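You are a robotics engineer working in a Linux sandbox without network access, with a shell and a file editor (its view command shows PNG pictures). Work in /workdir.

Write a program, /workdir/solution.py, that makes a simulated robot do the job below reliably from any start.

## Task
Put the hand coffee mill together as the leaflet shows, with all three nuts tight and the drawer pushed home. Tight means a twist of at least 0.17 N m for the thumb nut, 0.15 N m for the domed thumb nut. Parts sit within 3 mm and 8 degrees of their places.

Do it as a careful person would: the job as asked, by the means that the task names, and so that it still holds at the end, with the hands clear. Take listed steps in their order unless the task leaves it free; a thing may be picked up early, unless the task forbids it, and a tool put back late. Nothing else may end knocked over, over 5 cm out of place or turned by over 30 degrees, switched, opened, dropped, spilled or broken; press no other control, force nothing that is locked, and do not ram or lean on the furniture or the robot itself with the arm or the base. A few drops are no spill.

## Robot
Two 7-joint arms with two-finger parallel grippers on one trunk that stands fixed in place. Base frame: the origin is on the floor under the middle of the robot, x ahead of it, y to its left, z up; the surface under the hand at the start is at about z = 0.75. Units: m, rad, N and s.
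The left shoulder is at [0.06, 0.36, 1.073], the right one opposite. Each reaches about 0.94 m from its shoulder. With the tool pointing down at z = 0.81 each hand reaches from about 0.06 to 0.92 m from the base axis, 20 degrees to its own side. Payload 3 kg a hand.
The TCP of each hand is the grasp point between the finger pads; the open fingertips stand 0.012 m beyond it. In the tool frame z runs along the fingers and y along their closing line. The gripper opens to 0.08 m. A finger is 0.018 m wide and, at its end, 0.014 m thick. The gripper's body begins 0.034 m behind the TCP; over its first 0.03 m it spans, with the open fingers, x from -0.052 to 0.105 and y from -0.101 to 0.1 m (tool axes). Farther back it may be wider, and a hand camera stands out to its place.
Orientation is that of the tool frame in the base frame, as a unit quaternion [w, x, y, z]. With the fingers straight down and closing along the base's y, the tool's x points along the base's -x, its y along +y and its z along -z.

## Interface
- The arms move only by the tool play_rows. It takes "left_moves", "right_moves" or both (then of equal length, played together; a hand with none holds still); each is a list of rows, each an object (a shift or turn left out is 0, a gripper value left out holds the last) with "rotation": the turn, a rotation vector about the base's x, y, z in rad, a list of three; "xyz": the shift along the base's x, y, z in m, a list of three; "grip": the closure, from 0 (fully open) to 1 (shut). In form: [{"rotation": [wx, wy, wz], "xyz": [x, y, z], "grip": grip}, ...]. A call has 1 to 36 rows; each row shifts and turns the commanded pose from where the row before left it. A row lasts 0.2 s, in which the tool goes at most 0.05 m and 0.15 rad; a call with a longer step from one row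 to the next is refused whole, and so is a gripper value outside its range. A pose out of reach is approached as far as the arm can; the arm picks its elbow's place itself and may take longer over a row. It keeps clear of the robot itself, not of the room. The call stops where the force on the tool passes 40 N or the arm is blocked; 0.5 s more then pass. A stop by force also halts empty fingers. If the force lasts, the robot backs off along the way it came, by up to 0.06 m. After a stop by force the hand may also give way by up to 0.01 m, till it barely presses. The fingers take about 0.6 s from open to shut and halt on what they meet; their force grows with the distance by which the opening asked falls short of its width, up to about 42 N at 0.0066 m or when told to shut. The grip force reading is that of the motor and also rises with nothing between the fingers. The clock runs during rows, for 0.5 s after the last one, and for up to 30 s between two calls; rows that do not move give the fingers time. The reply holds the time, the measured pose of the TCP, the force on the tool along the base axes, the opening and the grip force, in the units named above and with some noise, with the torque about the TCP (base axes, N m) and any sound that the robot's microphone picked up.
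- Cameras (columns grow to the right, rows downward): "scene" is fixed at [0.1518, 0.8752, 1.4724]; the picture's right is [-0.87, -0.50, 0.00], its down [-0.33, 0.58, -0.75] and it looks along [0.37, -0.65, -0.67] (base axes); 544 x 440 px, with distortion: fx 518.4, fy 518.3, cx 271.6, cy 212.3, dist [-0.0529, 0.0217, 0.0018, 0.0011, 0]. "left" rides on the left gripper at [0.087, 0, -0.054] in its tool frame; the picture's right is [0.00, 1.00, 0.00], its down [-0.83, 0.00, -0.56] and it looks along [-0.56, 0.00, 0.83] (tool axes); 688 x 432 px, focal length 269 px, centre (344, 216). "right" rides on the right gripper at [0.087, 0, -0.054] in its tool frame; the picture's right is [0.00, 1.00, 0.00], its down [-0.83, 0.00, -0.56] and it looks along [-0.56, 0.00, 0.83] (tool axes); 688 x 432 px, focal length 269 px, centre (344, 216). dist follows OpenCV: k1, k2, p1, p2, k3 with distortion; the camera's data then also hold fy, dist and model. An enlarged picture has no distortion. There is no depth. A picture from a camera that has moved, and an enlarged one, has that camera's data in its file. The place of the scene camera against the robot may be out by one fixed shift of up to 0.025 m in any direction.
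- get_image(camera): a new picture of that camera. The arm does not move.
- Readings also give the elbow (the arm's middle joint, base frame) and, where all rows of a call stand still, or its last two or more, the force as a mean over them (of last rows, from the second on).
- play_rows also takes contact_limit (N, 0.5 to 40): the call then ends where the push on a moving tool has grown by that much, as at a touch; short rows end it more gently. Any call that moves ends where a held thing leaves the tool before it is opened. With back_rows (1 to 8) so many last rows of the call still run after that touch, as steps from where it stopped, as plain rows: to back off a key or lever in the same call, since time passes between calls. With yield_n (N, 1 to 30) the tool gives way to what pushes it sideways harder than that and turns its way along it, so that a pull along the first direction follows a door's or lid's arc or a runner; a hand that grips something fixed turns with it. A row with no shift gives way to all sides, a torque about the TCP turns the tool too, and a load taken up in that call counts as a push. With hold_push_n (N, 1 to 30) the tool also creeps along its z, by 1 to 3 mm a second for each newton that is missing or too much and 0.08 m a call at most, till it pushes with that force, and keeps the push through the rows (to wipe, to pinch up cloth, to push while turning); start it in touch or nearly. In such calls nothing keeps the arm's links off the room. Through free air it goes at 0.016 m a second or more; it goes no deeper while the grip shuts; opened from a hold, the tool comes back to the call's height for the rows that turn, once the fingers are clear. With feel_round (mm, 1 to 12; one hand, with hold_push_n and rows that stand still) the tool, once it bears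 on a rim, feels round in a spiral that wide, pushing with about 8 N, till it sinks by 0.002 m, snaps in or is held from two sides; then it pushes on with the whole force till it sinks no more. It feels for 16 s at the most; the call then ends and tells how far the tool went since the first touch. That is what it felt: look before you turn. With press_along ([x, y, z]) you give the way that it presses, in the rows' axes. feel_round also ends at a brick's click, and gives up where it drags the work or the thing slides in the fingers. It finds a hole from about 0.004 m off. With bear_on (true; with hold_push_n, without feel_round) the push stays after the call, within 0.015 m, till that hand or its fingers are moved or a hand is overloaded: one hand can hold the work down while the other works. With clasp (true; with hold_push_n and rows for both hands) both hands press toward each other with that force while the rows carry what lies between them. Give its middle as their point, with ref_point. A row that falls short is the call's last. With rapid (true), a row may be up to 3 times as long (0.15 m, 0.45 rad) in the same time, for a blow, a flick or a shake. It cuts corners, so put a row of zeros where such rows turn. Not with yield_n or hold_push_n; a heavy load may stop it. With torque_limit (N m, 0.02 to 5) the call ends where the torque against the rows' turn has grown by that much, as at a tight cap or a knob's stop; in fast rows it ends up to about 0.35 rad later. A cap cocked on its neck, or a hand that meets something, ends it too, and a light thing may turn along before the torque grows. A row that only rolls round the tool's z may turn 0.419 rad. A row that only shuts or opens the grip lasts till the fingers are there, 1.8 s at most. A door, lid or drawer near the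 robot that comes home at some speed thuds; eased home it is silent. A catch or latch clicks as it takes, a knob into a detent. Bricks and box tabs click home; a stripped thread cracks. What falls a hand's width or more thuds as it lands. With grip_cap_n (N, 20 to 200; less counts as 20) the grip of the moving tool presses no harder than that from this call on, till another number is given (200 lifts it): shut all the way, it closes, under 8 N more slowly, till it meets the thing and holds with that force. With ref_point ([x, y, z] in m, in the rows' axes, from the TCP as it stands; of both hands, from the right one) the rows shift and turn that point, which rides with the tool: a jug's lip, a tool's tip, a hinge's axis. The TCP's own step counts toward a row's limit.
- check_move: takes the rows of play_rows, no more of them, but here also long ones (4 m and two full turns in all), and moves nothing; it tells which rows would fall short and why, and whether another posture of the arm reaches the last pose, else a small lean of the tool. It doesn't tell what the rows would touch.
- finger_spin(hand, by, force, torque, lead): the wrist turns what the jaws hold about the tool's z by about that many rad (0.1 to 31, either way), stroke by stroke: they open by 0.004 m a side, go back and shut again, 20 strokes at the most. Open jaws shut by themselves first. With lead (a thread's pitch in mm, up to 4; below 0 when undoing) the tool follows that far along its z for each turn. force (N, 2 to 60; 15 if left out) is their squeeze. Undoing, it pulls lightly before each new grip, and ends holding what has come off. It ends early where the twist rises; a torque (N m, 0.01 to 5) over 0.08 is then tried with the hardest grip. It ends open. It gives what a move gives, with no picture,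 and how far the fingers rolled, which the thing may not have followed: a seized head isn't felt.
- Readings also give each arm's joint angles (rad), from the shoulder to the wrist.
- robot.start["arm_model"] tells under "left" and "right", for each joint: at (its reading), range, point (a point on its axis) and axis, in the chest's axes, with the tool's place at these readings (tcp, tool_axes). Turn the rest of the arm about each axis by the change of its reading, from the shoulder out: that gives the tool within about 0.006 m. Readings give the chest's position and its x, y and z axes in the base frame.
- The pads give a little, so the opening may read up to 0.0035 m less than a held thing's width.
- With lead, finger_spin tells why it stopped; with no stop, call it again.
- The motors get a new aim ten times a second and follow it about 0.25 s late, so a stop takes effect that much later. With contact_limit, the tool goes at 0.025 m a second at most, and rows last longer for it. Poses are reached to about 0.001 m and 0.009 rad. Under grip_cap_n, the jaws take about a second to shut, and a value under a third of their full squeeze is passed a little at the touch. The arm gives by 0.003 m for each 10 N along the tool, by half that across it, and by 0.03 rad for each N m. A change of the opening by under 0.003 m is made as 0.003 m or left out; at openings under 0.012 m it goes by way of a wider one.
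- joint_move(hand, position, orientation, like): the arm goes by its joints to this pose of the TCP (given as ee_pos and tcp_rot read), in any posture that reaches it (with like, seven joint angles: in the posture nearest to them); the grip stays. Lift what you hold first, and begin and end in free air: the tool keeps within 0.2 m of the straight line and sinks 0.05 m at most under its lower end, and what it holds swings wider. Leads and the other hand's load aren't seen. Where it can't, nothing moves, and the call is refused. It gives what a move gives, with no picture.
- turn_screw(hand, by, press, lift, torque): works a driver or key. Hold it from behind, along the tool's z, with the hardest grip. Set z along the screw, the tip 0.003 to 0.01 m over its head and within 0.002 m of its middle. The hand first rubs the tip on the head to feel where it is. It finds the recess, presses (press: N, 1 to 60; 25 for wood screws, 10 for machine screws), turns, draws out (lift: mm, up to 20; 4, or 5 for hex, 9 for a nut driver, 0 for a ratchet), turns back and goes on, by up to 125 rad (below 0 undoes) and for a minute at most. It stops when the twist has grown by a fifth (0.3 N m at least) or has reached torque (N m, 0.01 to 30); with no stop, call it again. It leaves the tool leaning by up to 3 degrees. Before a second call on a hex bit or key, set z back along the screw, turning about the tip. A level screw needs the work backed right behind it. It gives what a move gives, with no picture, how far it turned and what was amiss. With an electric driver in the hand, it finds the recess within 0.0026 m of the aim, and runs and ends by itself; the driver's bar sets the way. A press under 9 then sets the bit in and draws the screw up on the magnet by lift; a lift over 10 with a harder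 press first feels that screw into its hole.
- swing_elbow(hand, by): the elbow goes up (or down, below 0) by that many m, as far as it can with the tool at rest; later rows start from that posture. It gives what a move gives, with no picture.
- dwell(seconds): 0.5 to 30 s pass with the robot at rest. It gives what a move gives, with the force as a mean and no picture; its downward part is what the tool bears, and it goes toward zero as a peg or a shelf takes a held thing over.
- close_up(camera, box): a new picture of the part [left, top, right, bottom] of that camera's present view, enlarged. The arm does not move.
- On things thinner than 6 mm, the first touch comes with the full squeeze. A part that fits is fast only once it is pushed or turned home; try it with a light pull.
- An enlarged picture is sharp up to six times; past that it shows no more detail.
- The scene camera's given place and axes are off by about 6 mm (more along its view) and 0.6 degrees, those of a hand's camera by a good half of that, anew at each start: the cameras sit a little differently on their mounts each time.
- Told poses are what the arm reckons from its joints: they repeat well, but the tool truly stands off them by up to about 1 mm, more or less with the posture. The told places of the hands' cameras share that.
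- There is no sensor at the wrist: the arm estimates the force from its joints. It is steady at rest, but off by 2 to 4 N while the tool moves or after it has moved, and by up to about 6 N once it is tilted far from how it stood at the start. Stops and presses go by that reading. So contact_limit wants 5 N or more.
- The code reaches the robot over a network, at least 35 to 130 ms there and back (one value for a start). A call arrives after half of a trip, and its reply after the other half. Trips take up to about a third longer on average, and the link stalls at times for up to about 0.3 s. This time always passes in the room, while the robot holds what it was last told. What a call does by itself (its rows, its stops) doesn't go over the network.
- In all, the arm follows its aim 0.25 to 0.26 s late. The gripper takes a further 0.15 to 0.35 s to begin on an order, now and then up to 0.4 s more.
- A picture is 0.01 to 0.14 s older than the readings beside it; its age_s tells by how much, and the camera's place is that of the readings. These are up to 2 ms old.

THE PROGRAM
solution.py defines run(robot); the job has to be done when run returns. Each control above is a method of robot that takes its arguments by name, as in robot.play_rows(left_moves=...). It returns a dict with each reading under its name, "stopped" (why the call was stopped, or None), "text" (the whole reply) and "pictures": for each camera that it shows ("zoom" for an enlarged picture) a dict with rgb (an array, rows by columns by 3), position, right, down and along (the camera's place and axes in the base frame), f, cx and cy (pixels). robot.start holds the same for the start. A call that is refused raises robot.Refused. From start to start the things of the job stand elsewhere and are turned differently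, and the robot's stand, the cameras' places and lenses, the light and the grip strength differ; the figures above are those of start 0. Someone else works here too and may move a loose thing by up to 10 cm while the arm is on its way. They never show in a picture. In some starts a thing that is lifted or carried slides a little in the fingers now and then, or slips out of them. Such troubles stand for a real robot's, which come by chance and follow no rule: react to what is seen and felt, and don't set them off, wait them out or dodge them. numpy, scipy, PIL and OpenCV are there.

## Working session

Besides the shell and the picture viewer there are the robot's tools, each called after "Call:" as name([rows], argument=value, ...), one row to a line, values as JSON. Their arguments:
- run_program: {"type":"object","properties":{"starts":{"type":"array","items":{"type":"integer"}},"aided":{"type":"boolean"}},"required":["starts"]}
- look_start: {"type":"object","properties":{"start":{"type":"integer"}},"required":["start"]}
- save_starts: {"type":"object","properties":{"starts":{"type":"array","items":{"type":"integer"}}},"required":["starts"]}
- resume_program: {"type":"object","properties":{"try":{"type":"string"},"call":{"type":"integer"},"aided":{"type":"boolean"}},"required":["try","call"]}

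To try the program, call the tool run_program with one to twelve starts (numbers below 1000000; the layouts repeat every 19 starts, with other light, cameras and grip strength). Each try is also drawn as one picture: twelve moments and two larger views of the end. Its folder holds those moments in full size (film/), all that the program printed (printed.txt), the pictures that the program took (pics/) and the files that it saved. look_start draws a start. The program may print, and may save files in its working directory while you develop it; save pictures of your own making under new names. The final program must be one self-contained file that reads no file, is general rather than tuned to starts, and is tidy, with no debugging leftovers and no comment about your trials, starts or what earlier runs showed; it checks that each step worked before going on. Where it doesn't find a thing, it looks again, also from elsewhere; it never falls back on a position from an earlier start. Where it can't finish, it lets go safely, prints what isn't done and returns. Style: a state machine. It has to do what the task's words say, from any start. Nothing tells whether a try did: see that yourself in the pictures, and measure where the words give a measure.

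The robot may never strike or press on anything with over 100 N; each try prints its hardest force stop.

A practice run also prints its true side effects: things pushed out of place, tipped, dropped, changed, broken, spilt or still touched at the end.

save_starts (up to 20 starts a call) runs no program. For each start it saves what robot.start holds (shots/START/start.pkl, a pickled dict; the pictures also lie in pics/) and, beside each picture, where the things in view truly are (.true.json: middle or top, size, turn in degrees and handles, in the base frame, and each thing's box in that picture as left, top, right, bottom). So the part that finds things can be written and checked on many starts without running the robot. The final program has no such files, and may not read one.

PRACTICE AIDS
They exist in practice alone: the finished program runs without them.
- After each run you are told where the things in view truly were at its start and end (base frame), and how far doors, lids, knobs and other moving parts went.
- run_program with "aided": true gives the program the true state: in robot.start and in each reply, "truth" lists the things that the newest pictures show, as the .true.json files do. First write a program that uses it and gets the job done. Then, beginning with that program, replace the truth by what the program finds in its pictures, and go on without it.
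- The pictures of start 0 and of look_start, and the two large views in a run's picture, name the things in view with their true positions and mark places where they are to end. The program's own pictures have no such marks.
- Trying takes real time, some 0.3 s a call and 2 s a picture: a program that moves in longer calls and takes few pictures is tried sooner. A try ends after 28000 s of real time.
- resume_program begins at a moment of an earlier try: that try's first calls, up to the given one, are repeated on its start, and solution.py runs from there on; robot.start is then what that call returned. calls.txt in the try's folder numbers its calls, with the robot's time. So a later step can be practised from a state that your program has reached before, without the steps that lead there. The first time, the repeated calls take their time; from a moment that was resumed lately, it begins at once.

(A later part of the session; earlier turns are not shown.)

```bash
cd /workdir && ls dev && wc -l dev/[a-h]_*.py dev/z_debug.py && cat dev/build.sh && cat dev/e_find.py
```

```text
a_geom.py
b_fit.py
build.sh
c_parts.py
d_arm.py
dim2.py
dim3.py
dimfit.py
e_find.py
f_plan.py
g_crew.py
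h_job.py
lay.py
lg.sh
lib0.py
mock.py
mont.py
mosaic.py
mount0.npy
off.py
rect.py
res.sh
st.py
sv.py
t1.py
t10.py
t11.py
t12.py
t13.py
t14.py
t15.py
t16.py
t17.py
t18.py
t19.py
t2.py
t20.py
t21.py
t22.py
t23.py
t24.py
t25.py
t26.py
t27.py
t28.py
t29.py
t3.py
t30.py
t31.py
t32.py
t4.py
t5.py
t6.py
t7.py
t8.py
t9.py
tv.py
x1.py
x2.py
x3.py
x4.py
x5.py
z_debug.py
z_res.py
z_x1.py
   225 dev/a_geom.py
   178 dev/b_fit.py
   191 dev/c_parts.py
   355 dev/d_arm.py
   158 dev/e_find.py
   578 dev/f_plan.py
   435 dev/g_crew.py
   437 dev/h_job.py
   109 dev/z_debug.py
  2666 total
#!/bin/sh
cd /workdir/dev && cat a_geom.py b_fit.py e_find.py c_parts.py d_arm.py f_plan.py g_crew.py h_job.py $1 > ../solution.py && python3 -m py_compile ../solution.py && rm -rf ../__pycache__


# --------------------------------------------------------------------------- searching pictures

CELL = 2 * MM               # the grain of a bird's-eye map
TILE = 24                   # cells that share one template
WAYS = 8                    # edge directions that are told apart


class Rest:
    """One way in which a shape can lie on a level surface, and how it then looks from each side."""

    def __init__(self, shape, up, symmetry):
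        self.shape, self.up = shape, up
        tipped = Rotation.align_vectors([Z], [up])[0].as_matrix()
        cloud = shape.cloud @ tipped.T
        low, high = cloud.min(0), cloud.max(0)
        self.frame = pose(-np.array([*(low + high)[:2] / 2, low[2]]), tipped)
        self.radius = np.linalg.norm(carry(self.frame, shape.cloud)[:, :2], axis=1).max()
        period = 2 * math.pi / (symmetry if abs(up[2]) > 0.99 else 1)
        count = math.ceil(period * self.radius / (3.5 * CELL))
        self.yaws = np.arange(count) * period / count
        self.height = np.median(carry(self.frame, shape.points)[:, 2])
        self._looks = {}

    def look(self, slant, side):
        """Some of the edge points, with their directions, as seen at this slant from this side."""
        key = (min(round(slant / 0.25), 4), round(side / (math.pi / 8)) % 16)
        if key not in self._looks:
            eye = turn(Z * key[1] * math.pi / 8) @ turn(Y * max(0.25 * key[0], 0.05)) @ Z * 0.45
            points, tangents = self.shape.edges(carry(inverse(self.frame), eye))
            some = np.linspace(0, len(points) - 1, 56).astype(int)
            self._looks[key] = carry(self.frame, points[some]), tangents[some] @ self.frame[:3, :3].T
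        return self._looks[key]


def stable_ups(shape, symmetry):
    """The directions, in the shape's axes, that point up when it lies at rest; its own z comes first."""
    faces, middle = ConvexHull(shape.cloud).equations, shape.cloud.mean(0)
    heights = -(faces[:, :3] @ middle + faces[:, 3])
    spins = [turn(Z * k * 2 * math.pi / symmetry) for k in range(symmetry)]
    ups = [Z]
    for i in np.argsort(heights):
        up = -faces[i, :3]
        new = max((spin @ up) @ other for spin in spins for other in ups) < math.cos(0.3)
        if new and (faces[:, :3] @ (middle - up * heights[i]) + faces[:, 3]).max() < 0.02 * MM:
            ups.append(up)
    return ups


def edge_map(view, height, corner, size):
    """A bird's-eye map of the plane at a height that tells, for each direction, where edges run that way."""
    xs, ys = (corner[i] + CELL * np.arange(size[i]) for i in (0, 1))
    pixels = view.project(np.stack([*np.meshgrid(xs, ys, indexing="ij"), np.full(size, height)], -1))
    image = view.sample(pixels, int(np.clip(math.log2(CELL * view.f / (view.camera[2, 3] - height)), 0, 3)))
    dx, dy = (cv2.Sobel(image, -1, *order, scale=1 / 8) for order in ((0, 1), (1, 0)))
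    xx, xy, yy = (dx * dx).sum(2), (dx * dy).sum(2), (dy * dy).sum(2)
    shown = view.inside(pixels) & (cv2.remap(view.unmasked, pixels.astype(np.float32), None, cv2.INTER_NEAREST) > 0)
    strength = shown * (xx + yy) / (xx + yy + 0.012 ** 2)
    layers = []
    for angle in np.arange(WAYS) * math.pi / WAYS:
        c, s = math.cos(angle), math.sin(angle)
        share = (s * s * xx - 2 * s * c * xy + c * c * yy) / (xx + yy + 1e-12)
        layer = (strength * share ** 5).astype(np.float32)
        layers.append((layer + 2 * cv2.dilate(layer, np.ones((3, 3)))) / 3)
    return (100 * (layers - 0.8 * np.mean(layers, 0))).astype(np.int8)


def scan(views, rest, surface, area, most=14):
    """The likeliest poses, with their scores, of a shape that lies in this way within an area (low, high)."""
    height, pad = surface + rest.height, int(rest.radius / CELL) + 50
    tiles = np.ceil((area[1] - area[0]) / (TILE * CELL)).astype(int)
    corner, spins = area[0] - pad * CELL, np.array([turn(Z * yaw) for yaw in rest.yaws])
    maps = [edge_map(view, height, corner, tuple(tiles * TILE + 2 * pad)) for view in views]
    maps = [np.lib.stride_tricks.sliding_window_view(edges, (TILE, TILE), (1, 2)) for edges in maps]

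    def likeness(eye, windows, middle):
        """How well one view bears the shape out, for each of its turns and each cell of a tile."""
        sight = eye - middle
        slant, side = math.acos(unit(sight)[2]), math.atan2(sight[1], sight[0])
        looks = np.array([rest.look(slant, side - yaw) for yaw in rest.yaws]) @ spins.transpose(0, 2, 1)[:, None]
        rays = np.stack([looks[:, 0], looks[:, 0] + looks[:, 1] * MM]) - sight
        spots = eye[:2] + rays[..., :2] * (height - eye[2]) / rays[..., 2:]
        run = spots[1] - spots[0]
        way = np.round(np.arctan2(run[..., 1], run[..., 0]) * WAYS / math.pi).astype(int) % WAYS
        cells = np.clip(np.round((spots[0] - corner) / CELL - TILE / 2), 0, np.array(windows.shape[1:3]) - 1).astype(int)
        return windows[way, cells[..., 0], cells[..., 1]].sum(1, dtype=np.int16).clip(0) / (100 * way.shape[1])

    found = []
    for tile in np.ndindex(*tiles):
        middle = np.array([*area[0] + (np.array(tile) + 0.5) * TILE * CELL, surface])
        scores = sum(likeness(view.camera[:3, 3], windows, middle) ** 2 for view, windows in zip(views, maps)
                     if view.inside(view.project(middle + Z * rest.height), -20))
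        if np.any(scores):
            k, *cell = np.unravel_index(scores.argmax(), scores.shape)
            place = middle + np.array([*(np.array(cell) - TILE / 2) * CELL, 0])
            found.append((math.sqrt(scores.max()), pose(place, spins[k]) @ rest.frame))
    return sorted(found, key=lambda entry: -entry[0])[:most]


def relief(views):
    """Points on whatever stands above the table, from pictures taken a little apart at one height."""
    def local_mean(values):
        return cv2.blur(values, (5, 5))

    first = views[0]
    images = [view.reduced(0) / cv2.GaussianBlur(view.reduced(0) + 0.02, (0, 0), 5) for view in views]
    images = [image * view.unmasked[..., None] for view, image in zip(views, images)]
    power = local_mean(((images[0] - local_mean(images[0])) ** 2).sum(2)) + 1e-3
    lens = np.array([[first.f, 0, first.centre[0]], [0, first.f, first.centre[1]], [0, 0, 1]])
    rays, eye = first.camera[:3, :3] @ np.linalg.inv(lens), first.camera[:3, 3]
    drops = 1 / np.arange(1 / (eye[2] - TABLE + 0.03), 1 / (eye[2] - TABLE - 0.28), 0.035)

    def warped(view, image, drop):
        warp = lens @ view.camera[:3, :3].T @ (rays - np.outer(eye - view.camera[:3, 3], rays[2]) / drop)
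        return cv2.warpPerspective(image, warp, power.shape[::-1], flags=cv2.WARP_INVERSE_MAP | cv2.INTER_LINEAR)

    costs = np.zeros((len(drops), *power.shape), np.uint8)
    for layer, drop in zip(costs, drops):
        misfit = sum((warped(view, image, drop) - images[0]) ** 2 for view, image in zip(views[1:], images[1:]))
        layer[:] = np.minimum(60 * local_mean(cv2.transform(misfit, np.ones((1, 3)))) / power, 255)
    open_below = cv2.erode(np.min([warped(view, view.unmasked, eye[2] - TABLE) for view in views], 0), np.ones((5, 5)))
    best, least = costs.argmin(0), costs.min(0)
    for near in range(-4, 5):
        np.put_along_axis(costs, np.clip(best + near, 0, len(drops) - 1)[None], 255, 0)
    sure = (costs.min(0) > 2.0 * least + 6) & (least < 60) & (open_below > 0)
    best = cv2.filterSpeckles(np.where(sure, best, -9).astype(np.int16), -9, 50, 1)[0]
    rows, columns = np.nonzero(best >= 0)
    pixels = np.stack([columns, rows, np.ones(len(rows))], 1)
    nearness, flat = 1 / drops[best[rows, columns]], 1 / (eye[2] - TABLE)
    bias = np.zeros(3)
    for band in (0.1, 0.06, 0.04, 0.03):
        table = np.abs(nearness - flat - pixels @ bias) < band
        bias = np.linalg.lstsq(pixels[table], nearness[table] - flat, rcond=None)[0]
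    ways = pixels @ rays.T
    points = eye - ways / (ways[:, 2] * (nearness - pixels @ bias))[:, None]
    return points[points[:, 2] > TABLE + 0.011]


def skyline(points):
    """A cloud over the tops and down the sides of whatever the points lie on."""
    gap, low, size = 6 * MM, np.array([0.1, -0.7]), (170, 280)
    cells = np.round((points[:, :2] - low) / gap).astype(int)
    within = ((cells >= 0) & (cells < size)).all(1)
    tops, counts = np.zeros(size, np.float32), np.zeros(size)
    np.maximum.at(tops, tuple(cells[within].T), points[within, 2] - TABLE)
    np.add.at(counts, tuple(cells[within].T), 1)
    tops = cv2.morphologyEx(tops * (counts > 5), cv2.MORPH_CLOSE, np.ones((7, 7)))
    count, islands = cv2.connectedComponents(cv2.dilate((tops > 0).astype(np.uint8), np.ones((3, 3))))
    cores = cv2.erode(tops, np.ones((3, 3))) > 0
    tops[np.bincount(islands[cores], minlength=count)[islands] == 0] = 0
    summits = (tops > 0.07) & (tops > cv2.dilate(tops, np.ones((11, 11))) - 0.015)
    tops[summits] += 0.035              # a clear top, such as a bottle's neck, does not show in the pictures
    feet, cloud = cv2.erode(tops, np.ones((3, 3))), []
    for under in np.arange(0, 0.34, 2 * gap):
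        cells = np.argwhere((tops > 0) & (tops - under >= feet))
        cloud.append(np.column_stack([low + gap * cells, TABLE + tops[tuple(cells.T)] - under]))
    return np.vstack(cloud)
```

```bash
cd /workdir && cat dev/g_crew.py
```

```text
# --------------------------------------------------------------------------- getting about and looking

# Where the left camera looks down on the table from: its place, and the hand's heading and lean.
STATIONS = [*(((0.5, y, 1.2), 0, 0.46) for y in (0.55, 0.27, 0)),
            *(((0.75, y, 1.2), 0.9 * y - 3.1, 0.6) for y in (0, 0.28, 0.56))]
PERCHES = (LID + 1, LID + 14, LID + 40)     # the heights at which a fallen part may lie on the mill, mm
TABLE_TOP = np.array([[0.2, -0.3], [1.0, 0.85]])

# How far a pose may be out along and about the base's axes, by what is known of it.
LYING = (0.005, 0.005, 0.001, 0.003, 0.003, 0.08)
ANYHOW = (0.003, 0.003, 0.003, 0.04, 0.04, 0.04)
ROUGHLY = (0.006, 0.006, 0.003, 0.12, 0.12, 0.2)
SEATED = (0.001, 0.001, 0.002, 0.03, 0.03, 0.04)
ON_AXIS = (0.0004, 0.0004, 0.003, 0.01, 0.01, 0.04)
MOUNT = (0.004, 0.004, 0.004, 0.006, 0.006, 0.006)
SAGS = (0.12, 0.27)             # the angles by which a part may well have given way in the fingers
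SLIDES = (0.007, 0.014, 0.02)   # and how far it may have slid down in them
DISTINCT = 0.24                 # see distinctness
SEEN, PLAIN = 0.45, 0.62        # the share of its edges by which a part counts as found, and as found beyond doubt


class NoWay(Setback):
    """An arm cannot get to where it was to go."""


def upright(frame):
    return pose((*frame[:2, 3], TABLE), yaw=yaw_of(frame))


def distinctness(shape, views, frame):
    """How much better the views bear out a shape at a frame than just beside it; one view alone counts for less."""
    beside = [support(laid([shape], views, shifted(frame, 5 * MM * level(angle)))) for angle in (0.4, 2.5, 4.6)]
    showing = sum(view.shows(carry(frame, shape.points[::9])).mean() > 0.3 for view in views)
    return (support(laid([shape], views, frame)) - np.mean(beside)) * min(showing / 2, 1)


def best_turn(shape, views, frame, most):
    """The frame turned about its z, by no more than so much, if the views plainly favour that; else the frame."""
    turns = [frame @ pose(yaw=angle) for angle in np.linspace(-most, most, 145)]
    scores = [(matches(laid([shape], views, one), 0.3 * MM) - 0.3).sum() for one in turns]
    return turns[np.argmax(scores)] if max(scores) > max(*scores[69:76], 0) + 10 else frame


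def swung(frame, grip, angles):
    """A part's frame, swung either way by these angles about the line between the pads that grip it."""
    tool = frame @ grip
    return [pivoted(frame, carry(tool, Z * 7 * MM), tool[:3, 1] * angle * side) for angle in angles for side in (1, -1)]


def tint_factor(part, views, frame, white):
    """How well the colour at a frame suits a part, from 0 to 1, in the view where it does so best."""
    if part.tint is None:
        return 1
    tints = [tint for tint in (view.tint(part.shape, frame, white) for view in views) if tint is not None]
    return max((math.exp(-(np.linalg.norm(tint - part.tint) / 0.45) ** 4) for tint in tints), default=0)


class Crew:
    """The two arms at the bench: how they get about, and how they find and measure the parts."""

    def __init__(self, robot):
        self.bench = Bench(Arm(robot, "left"), Arm(robot, "right"))
        self.hold = None
        self.opening, self.square, self.ears = opening_shape(), square_shape(), ears_shape()

    # ---- getting about

    def travel(self, arm, goal, opening=None):
        """Takes an arm over everything to a goal: as it is, or with the hand righted, or after a change of posture."""
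        hold = self.hold if self.hold and self.hold.arm is arm else None
        other, width = self.bench.other(arm), max(arm.opening, opening or 0)
        cloud = np.vstack([self.bench.cloud(hold and hold.part), other.cloud(other.tool, other.joints, other.opening)])
        for anew, righted in product((False, True), repeat=2):
            if anew and not righted and arm.solve(arm.aloft(goal)) is not None:
                arm.follow(self.bench.path(arm, arm.course(arm.aloft(arm.tool), 0), width, cloud, hold))
                arm.change_posture(arm.aloft(goal))
            way = self.bench.route(arm, goal, righted, width, cloud, hold)
            if way is None:
                continue
            try:
                arm.follow(way, opening)
            except Blocked:
                self.bench.cruise = min(max(self.bench.cruise, arm.tool[2, 3]) + 0.05, TABLE + 0.35)
                raise
            arm.raise_elbow()
            if apart(arm.tool, goal) < 8 * MM:
                return
            if apart(arm.tool, goal) < 0.06:
                break
        raise NoWay(f"the {arm.side} arm finds no way")

    def park(self, arm):
        """Takes an arm aside. Where both work at the mill, the left one is the upper and has to leave first."""
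        if apart(arm.tool, arm.parking) > 0.02:
            if arm is self.bench.right:
                self.park(self.bench.left)
            self.travel(arm, arm.parking)

    def call_in(self, arm):
        """Makes an arm ready for close work."""
        self.park(self.bench.other(arm))
        if not arm.calibrated:
            self.calibrate(arm, self.circle_case(arm), [self.bench.case.frame])

    # ---- pictures

    def screened(self, view):
        view.screens[1:] = [(part.shape, part.frame) for part in self.bench.seen()]
        return view

    def look(self, arm, part=None, margin=9 * MM):
        """A view from where the hand is, enlarged round a part if one is given."""
        if self.hold:
            self.hold.part.frame = self.hold.arm.tool @ inverse(self.hold.grip)
        return self.screened(arm.look(part and part.corners(margin)))

    def look_from(self, arm, tools, part=None):
        """A view from the first of these tool poses that the arm gets to; None if there is none."""
        for tool in islice(tools, 3):
            with suppress(NoWay, Refused):
                self.travel(arm, tool, SPAN)
                return self.look(arm, part, 15 * MM)
        return None

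    def tour(self, steps):
        """For each station, the views from these steps beside it."""
        arm, groups = self.bench.left, []
        self.park(self.bench.right)
        for place, heading, lean in STATIONS:
            tool = stance((0, 0, 0), heading, lean)
            tool = shifted(tool, place - (tool @ CAMERA)[:3, 3])
            groups.append([self.look_from(arm, [shifted(tool, step)]) for step in steps])
        return [group for group in groups if all(group)]

    # ---- the case

    def circle_case(self, arm):
        """Close views of the case from each side that the arm can reach."""
        case, views = self.bench.case, []
        bearing = arm.bearing(case.frame[:3, 3])
        asides = sorted(wrap(yaw_of(case.frame) - bearing + k * math.pi / 2 - 0.7 * arm.handed) for k in range(4))
        for aside in asides[::int(arm.handed)]:
            heading = bearing + aside + 0.7 * arm.handed
            tools = self.bench.viewpoints(arm, carry(case.frame, Z * 0.07), 0.11, heading, (-0.3, 0, 0.3))
            views.append(self.look_from(arm, tools, case))
        return [view for view in views if view]

    def calibrate(self, arm, views, guesses, reach=0.012):
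        """Works out together how a camera sits on its hand and where the case stands, near one of some guesses."""
        case = self.bench.case

        def fit(guess):
            def place(numbers):
                frame, mount = nudged(guess, numbers[:6]), nudged(arm.mount, numbers[6:])
                return [(view, case.shape, inverse(view.told @ mount) @ frame) for view in views]

            numbers, met = adjust(place, np.zeros(12), (0.01, 0.01, 0.0005, 0.001, 0.001, 0.05, *MOUNT), reach)
            return met, nudged(guess, numbers[:6]), nudged(arm.mount, numbers[6:])

        fits = [fit(upright(guess)) for guess in guesses if len(views) > 1]
        met, frame, mount = max(fits, key=lambda entry: entry[0], default=(0, None, None))
        if met < SEEN:
            case.known = False
            raise Setback("the case is not to be seen")
        arm.mount, arm.calibrated = mount, True
        self.bench.note(case, frame)
        for view in views:
            view.camera = view.told @ mount

    def orient_case(self, views):
        """Of the bare case's four sides, finds the one with the drawer's opening."""
        case = self.bench.case
        if self.bench.spindle.mounted:
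            return
        frames = [case.frame @ pose(yaw=k * math.pi / 2) for k in range(4)]
        tops = [support(laid([case.shape], views, frame)) for frame in frames[:2]]
        fronts = frames[int(np.argmax(tops))::2]
        self.bench.note(case, max(fronts, key=lambda frame: (matches(laid([self.opening], views, frame)) - 0.3).sum()))

    def face_case(self, arm, heading):
        """Measures the case with the hand turned about as it will be for its work there."""
        target = carry(self.bench.case.frame, Z * 0.07)
        if self.look_from(arm, self.bench.viewpoints(arm, target, 0.11, heading, (-0.3, 0))):
            self.sight_case(arm)

    def sight_case(self, arm):
        """Measures the case afresh from where the hand is."""
        case, shapes = self.bench.case, [self.bench.case.shape, self.opening]
        view = self.look(arm, case)
        guess = shifted(upright(case.frame), Z * np.clip(case.frame[2, 3] - TABLE, -1.5 * MM, 1.5 * MM))
        for reach in (3 * MM, 12 * MM):
            frame, met = locate(shapes, [view], guess, LYING, reach)
            if met > SEEN:
                self.bench.place_case(frame)
                return
        case.known = False
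        raise Setback("the case is not where it was seen")

    def sight_square(self, arm):
        """Measures where the spindle's upper end stands and, if its square is in plain sight, how that is turned;
        tells whether it is."""
        spindle = self.bench.spindle
        guess = pose(carry(self.bench.case.frame @ spindle.entry, Z * SQUARE * MM), yaw=yaw_of(spindle.frame))
        view = self.screened(arm.look(guess[:3, 3] + 0.018 * np.vstack([np.eye(3), -np.eye(3)])))
        view.screens = [screen for screen in view.screens if screen[0] is not spindle.shape]
        fits = [locate([self.square], [view], guess @ pose(yaw=yaw), (0.002, 0.002, 0.0003, 0, 0, 0.3), 4 * MM)
                for yaw in np.radians((0, 22, 45, 67))]
        frame, met = max(fits, key=lambda fit: fit[1])
        plain = met > PLAIN and view.shows(carry(frame, list(product(*self.square.boxes[0].T)))).mean() > 0.7
        if met > SEEN:
            spindle.frame = pose(frame[:3, 3] - Z * SQUARE * MM, yaw=yaw_of(frame if plain else guess))
        return plain

    # ---- the other parts

    def fit(self, part, views, guess, leeway, reach):
        """Locates a part. The lugs alone show how the ring burr is turned, so they are looked for all round."""
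        frame, met = locate([part.shape], views, guess, leeway, reach)
        if part is self.bench.ring:
            turned = best_turn(self.ears, views, frame, math.pi / 2)
            if turned is not frame:
                return locate([part.shape], views, turned, leeway, reach)
        return frame, met

    def match(self, part, view, guesses, leeway, reaches, least=SEEN):
        """Gives a part the pose near some guesses that a view bears out best, and tells whether there is one."""
        best = least
        for reach, guess in product(reaches, guesses):
            frame, met = self.fit(part, [view], guess, np.array(leeway) * reach / reaches[0], reach)
            if met > best:
                part.frame, best = frame, met
            if met > PLAIN:
                break
        return best > least

    def sight(self, arm, part, leeway, near=(), far=()):
        """Measures a part afresh from where the hand is; it may have come to one of some near or far frames."""
        return (self.match(part, self.look(arm, part), [part.frame, *near], leeway, (4 * MM, 10 * MM))
                or bool(far) and self.match(part, self.look(arm), far, ROUGHLY, (8 * MM,), (SEEN + PLAIN) / 2))

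    def sight_crank(self, arm):
        """Measures how the mounted crank is turned, if enough of it is in sight."""
        crank = self.bench.crank
        view = self.look(arm, crank, 25 * MM)
        frame, met = locate([crank.shape], [view], best_turn(crank.shape, [view], crank.frame, 0.5),
                            (0.0005, 0.0005, 0.001, 0.01, 0.01, 0.05), 4 * MM)
        if met > SEEN:
            crank.frame = frame

    def gauge(self):
        """Measures how the held part sits between the fingers, and tells whether it could."""
        arm, part, grip, _ = self.hold
        frame = arm.tool @ inverse(grip)
        near = [*(shifted(frame, -Z * slide) for slide in SLIDES), *swung(frame, grip, SAGS)]
        seen = self.sight(arm, part, ANYHOW, near, swung(frame, grip, np.arange(0.5, 1.9, 0.25)))
        self.hold = self.hold._replace(grip=inverse(part.frame) @ arm.tool)
        return seen

    def spot(self, part, views, places, most=8):
        """Where views from afar may show a part, as (score, frame), the likeliest first.

        Each place is a way of lying, the height of a surface and an area on it.
        """
        def rated(score, frame):
            return score * tint_factor(part, views, frame, self.bench.left.white), frame

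        def free(frame):
            solid = carry(frame, part.shape.cloud[::7])
            taller = self.bench.fixed[self.bench.fixed[:, 2] > solid[:, 2].max() + 0.06]
            return ((taken.query(solid[solid[:, 2] > solid[:, 2].min() + 6 * MM])[0] < 3 * MM).mean() < 0.2
                    and (np.linalg.norm((taller - part.middle(frame))[:, :2], axis=1) > 8 * MM).all())

        taken = cKDTree(np.vstack([np.zeros((1, 3)), *(one.cloud for one in self.bench.seen())]))
        views = [self.screened(view) for view in views]
        found, frames = [rated(*entry) for place in places for entry in scan(views, *place) if free(entry[1])], []
        for _, frame in sorted(found, key=lambda entry: -entry[0]):
            if not any(apart(frame, one) < 8 * MM and np.allclose(frame, one, atol=0.3) for one in frames):
                frames.append(frame)
            if len(frames) == most:
                break
        leeway = LYING if all(height == TABLE for _, height, _ in places) else ROUGHLY
        fits = filter(free, (locate([part.shape], views, frame, leeway, 6 * MM)[0] for frame in frames))
        return sorted((rated(distinctness(part.shape, views, frame), frame) for frame in fits), key=lambda entry: -entry[0])

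    def make_out(self, part, views, guesses):
        """The pose near some guesses that close views bear out best, and how well; the part may lie in another way."""
        def merit(frame):
            rise = lowest(part.shape, frame) - TABLE
            doubt = 0.25 + 0.05 * (tilt_of(frame) > 0.1) + 0.12 * (4 * MM < rise < 30 * MM) + (rise < -4 * MM)
            return (matches(laid([part.shape], views, frame)) - doubt).sum()

        def best_of(frames):
            return max((self.fit(part, views, frame, ROUGHLY, 8 * MM) for frame in frames), key=lambda fit: merit(fit[0]))

        frame, met = best_of(guesses)
        if met < PLAIN or tilt_of(frame) > 0.1:
            (x, y, _), z = part.middle(frame), max(lowest(part.shape, guesses[0]), TABLE)
            area = part.middle(guesses[0])[:2] + [[-0.023], [0.023]]
            rivals = [one for _, one in self.spot(part, views, [(rest, z, area) for rest in part.rests], 5)]
            rivals += [shifted(rest.frame, (x, y, z)) for rest in part.rests if len(rest.yaws) == 1]
            frame, met = best_of([frame, *rivals])
        for _ in range(2):
            if met < PLAIN:
                axes = [*frame[:3, :3].T, *-frame[:3, :3].T]
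                frame, met = best_of([frame, *(pivoted(frame, part.middle(frame), 0.25 * axis) for axis in axes)])
        return frame, met * (lowest(part.shape, frame) > TABLE - 4 * MM)

    def stands(self, part, frame):
        """An arm that can look closely at a part at a frame, and its viewpoints on two sides of it."""
        target, radius = part.middle(frame), np.ptp(part.shape.bounds, axis=0).max() / 2
        for arm in self.bench.arms:
            headings = arm.bearing(target) + np.array([0.7, -0.9]) * -arm.handed
            sides = [list(islice(self.bench.viewpoints(arm, target, radius, one, (0, 0.3)), 3)) for one in headings]
            if all(sides):
                return arm, sides
        return None

    def examine(self, part, *guesses):
        """Looks closely whether a part lies near some guesses, and takes note of it if so; None if no arm can."""
        arm, sides = self.stands(part, guesses[0]) or (None, None)
        if arm is None:
            return None
        self.call_in(arm)
        last, part.frame = part.frame, guesses[0]
        views = [view for view in (self.look_from(arm, tools, part) for tools in sides) if view]
        frame, met = self.make_out(part, views, guesses) if views else (None, 0)
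        part.frame = last
        if met > PLAIN or met > SEEN and len(views) > 1 and met * tint_factor(part, views, frame, arm.white) > SEEN:
            self.bench.note(part, frame)
        return part.known

    def confirm(self, part, spots):
        """Examines the likeliest spots till one holds the part; those that were in vain before count for less."""
        def near(frame, place):
            return np.linalg.norm((part.middle(frame) - place)[:2]) < 15 * MM

        def promise(spot):
            return spot[0] * 0.6 ** sum(near(spot[1], place) for place in part.in_vain)

        spots, looks = sorted((spot for spot in spots if spot[0] > DISTINCT / 2), key=promise, reverse=True), 0
        while spots and looks < 3 and not part.known:
            place = part.middle(spots[0][1])
            looks += self.examine(part, *(frame for _, frame in spots if near(frame, place))) is not None
            spots = [spot for spot in spots if not near(spot[1], place)]
            part.in_vain = () if part.known else (*part.in_vain, place)
        return part.known

    def search(self, part, views, area):
        """Looks for a part in these views, lying in any way on the table or on the mill."""
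        spots = self.spot(part, views, [(rest, TABLE, area) for rest in part.rests], 14)
        if part is not self.bench.drawer:
            top = self.bench.case.frame[:2, 3] + [[-0.096], [0.096]]
            spots += self.spot(part, views, [(rest, TABLE + one * MM, top) for rest in part.rests for one in PERCHES], 14)
        return self.confirm(part, spots)

    def search_near(self, part):
        """Looks for a part round the place where it was last."""
        arm, last = self.bench.left, np.array([*part.middle()[:2], TABLE])
        self.call_in(arm)
        views = self.circle_case(arm) if np.linalg.norm(last - self.bench.case.frame[:3, 3]) < 0.14 else []
        for aside, lean in ((0.6, 0.45), (-2.4, 0.6)):
            tool = stance((0, 0, 0), arm.bearing(last) + aside, lean)
            tools = (shifted(tool, last + Z * 0.36 - back * level(arm.bearing(last)) - (tool @ CAMERA)[:3, 3])
                     for back in np.arange(0, 0.3, 0.04))
            views.append(self.look_from(arm, (one for one in tools if self.bench.ease(arm, [one], SPAN, self.bench.cloud()))))
        return self.search(part, [view for view in views if view], last[:2] + [[-0.216], [0.216]])

    def search_entry(self, part):
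        """Looks for a part on its way into the mill, if that is where it was last."""
        entry, way = self.bench.nearest_entry(part), self.bench.way(part)
        off = (part.frame - entry)[:3, 3] * (1, 1, 0)
        return (np.linalg.norm(np.cross(off, way)) < 0.025 and np.linalg.norm(off) < 0.07
                and self.examine(part, *(shifted(entry, way * (off @ way + step * MM)) for step in (0, 10, -10, 20))))

    def spot_case(self, far):
        """Finds the case in views from the stations."""
        arm, case = self.bench.left, self.bench.case
        mill = [part for part in self.bench.parts if part.mounted]
        for part in (case, *mill):
            part.known = False
        groups = [far] if arm.calibrated else [far[:len(far) // 2], far[len(far) // 2:]]    # alike in their errors
        spots = sorted((spot for group in groups for spot in self.spot(case, group, [(case.rests[0], TABLE, TABLE_TOP)], 5)),
                       key=lambda entry: -entry[0])
        for part in mill:
            part.known = True
        if not arm.calibrated:
            self.calibrate(arm, far, [frame for _, frame in spots[:4]])
        elif spots and spots[0][0] > DISTINCT / 2:
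            frame, yaw = spots[0][1], yaw_of(case.frame)
            self.bench.note(case, pose(frame[:3, 3], yaw=yaw + wrap(yaw_of(frame) - yaw, math.pi / 2)))
        self.orient_case(far)

    def measure_case(self, far):
        """Measures the case, and the left camera with it, in views from the stations and in close ones."""
        views = [*map(self.screened, far), *self.circle_case(self.bench.left)]
        self.calibrate(self.bench.left, views, [self.bench.case.frame], 6 * MM)
        self.orient_case(views)

    def find_bottles(self, views):
        """Their smooth sides show poorly in a relief, so they are looked for by their shape."""
        bottle = Part("bottle", bottle_shape(), 4, None, [])
        for score, frame in self.spot(bottle, views, [(bottle.rests[0], TABLE, TABLE_TOP)], 14):
            foot = carry(frame, bottle.shape.cloud[::9] * (1, 1, 0))
            if score > DISTINCT / 2 and all(covered(foot, one.cloud, 3 * MM).mean() < 0.1 for one in self.bench.seen()):
                self.bench.bottles.append(replace(bottle, shape=bottle_shape(), frame=frame, known=True))

    def survey(self):
        """Finds the parts, the largest first, and the relief of everything else on the table."""
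        def reliefs():
            for view in (view for group in groups for view in group):
                view.camera = view.told @ bench.left.mount
            return np.vstack([relief(group) for group in groups])

        bench, groups = self.bench, self.tour((0 * X, -0.07 * X, 0.07 * Y))
        firsts = [group[0] for group in groups]
        self.spot_case(firsts)
        bench.raise_skyline(reliefs())
        self.measure_case(firsts)
        points = reliefs()
        bench.bottles.clear()
        bench.raise_skyline(points)
        wanted = [part for part in (bench.drawer, bench.hopper, bench.crank, bench.ring, bench.spindle, bench.collar,
                                    *bench.nuts, bench.dome) if not part.known]
        for part in wanted:
            spots = self.spot(part, firsts, [(part.rests[0], TABLE, TABLE_TOP)])
            if spots and spots[0][0] > DISTINCT:
                bench.note(part, spots[0][1])
        self.find_bottles(firsts)
        bench.raise_skyline(points)
        for part in wanted:
            if not part.known:
                self.confirm(part, self.spot(part, firsts, [(part.rests[0], TABLE, TABLE_TOP)]))
        bench.raise_skyline(points)
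```

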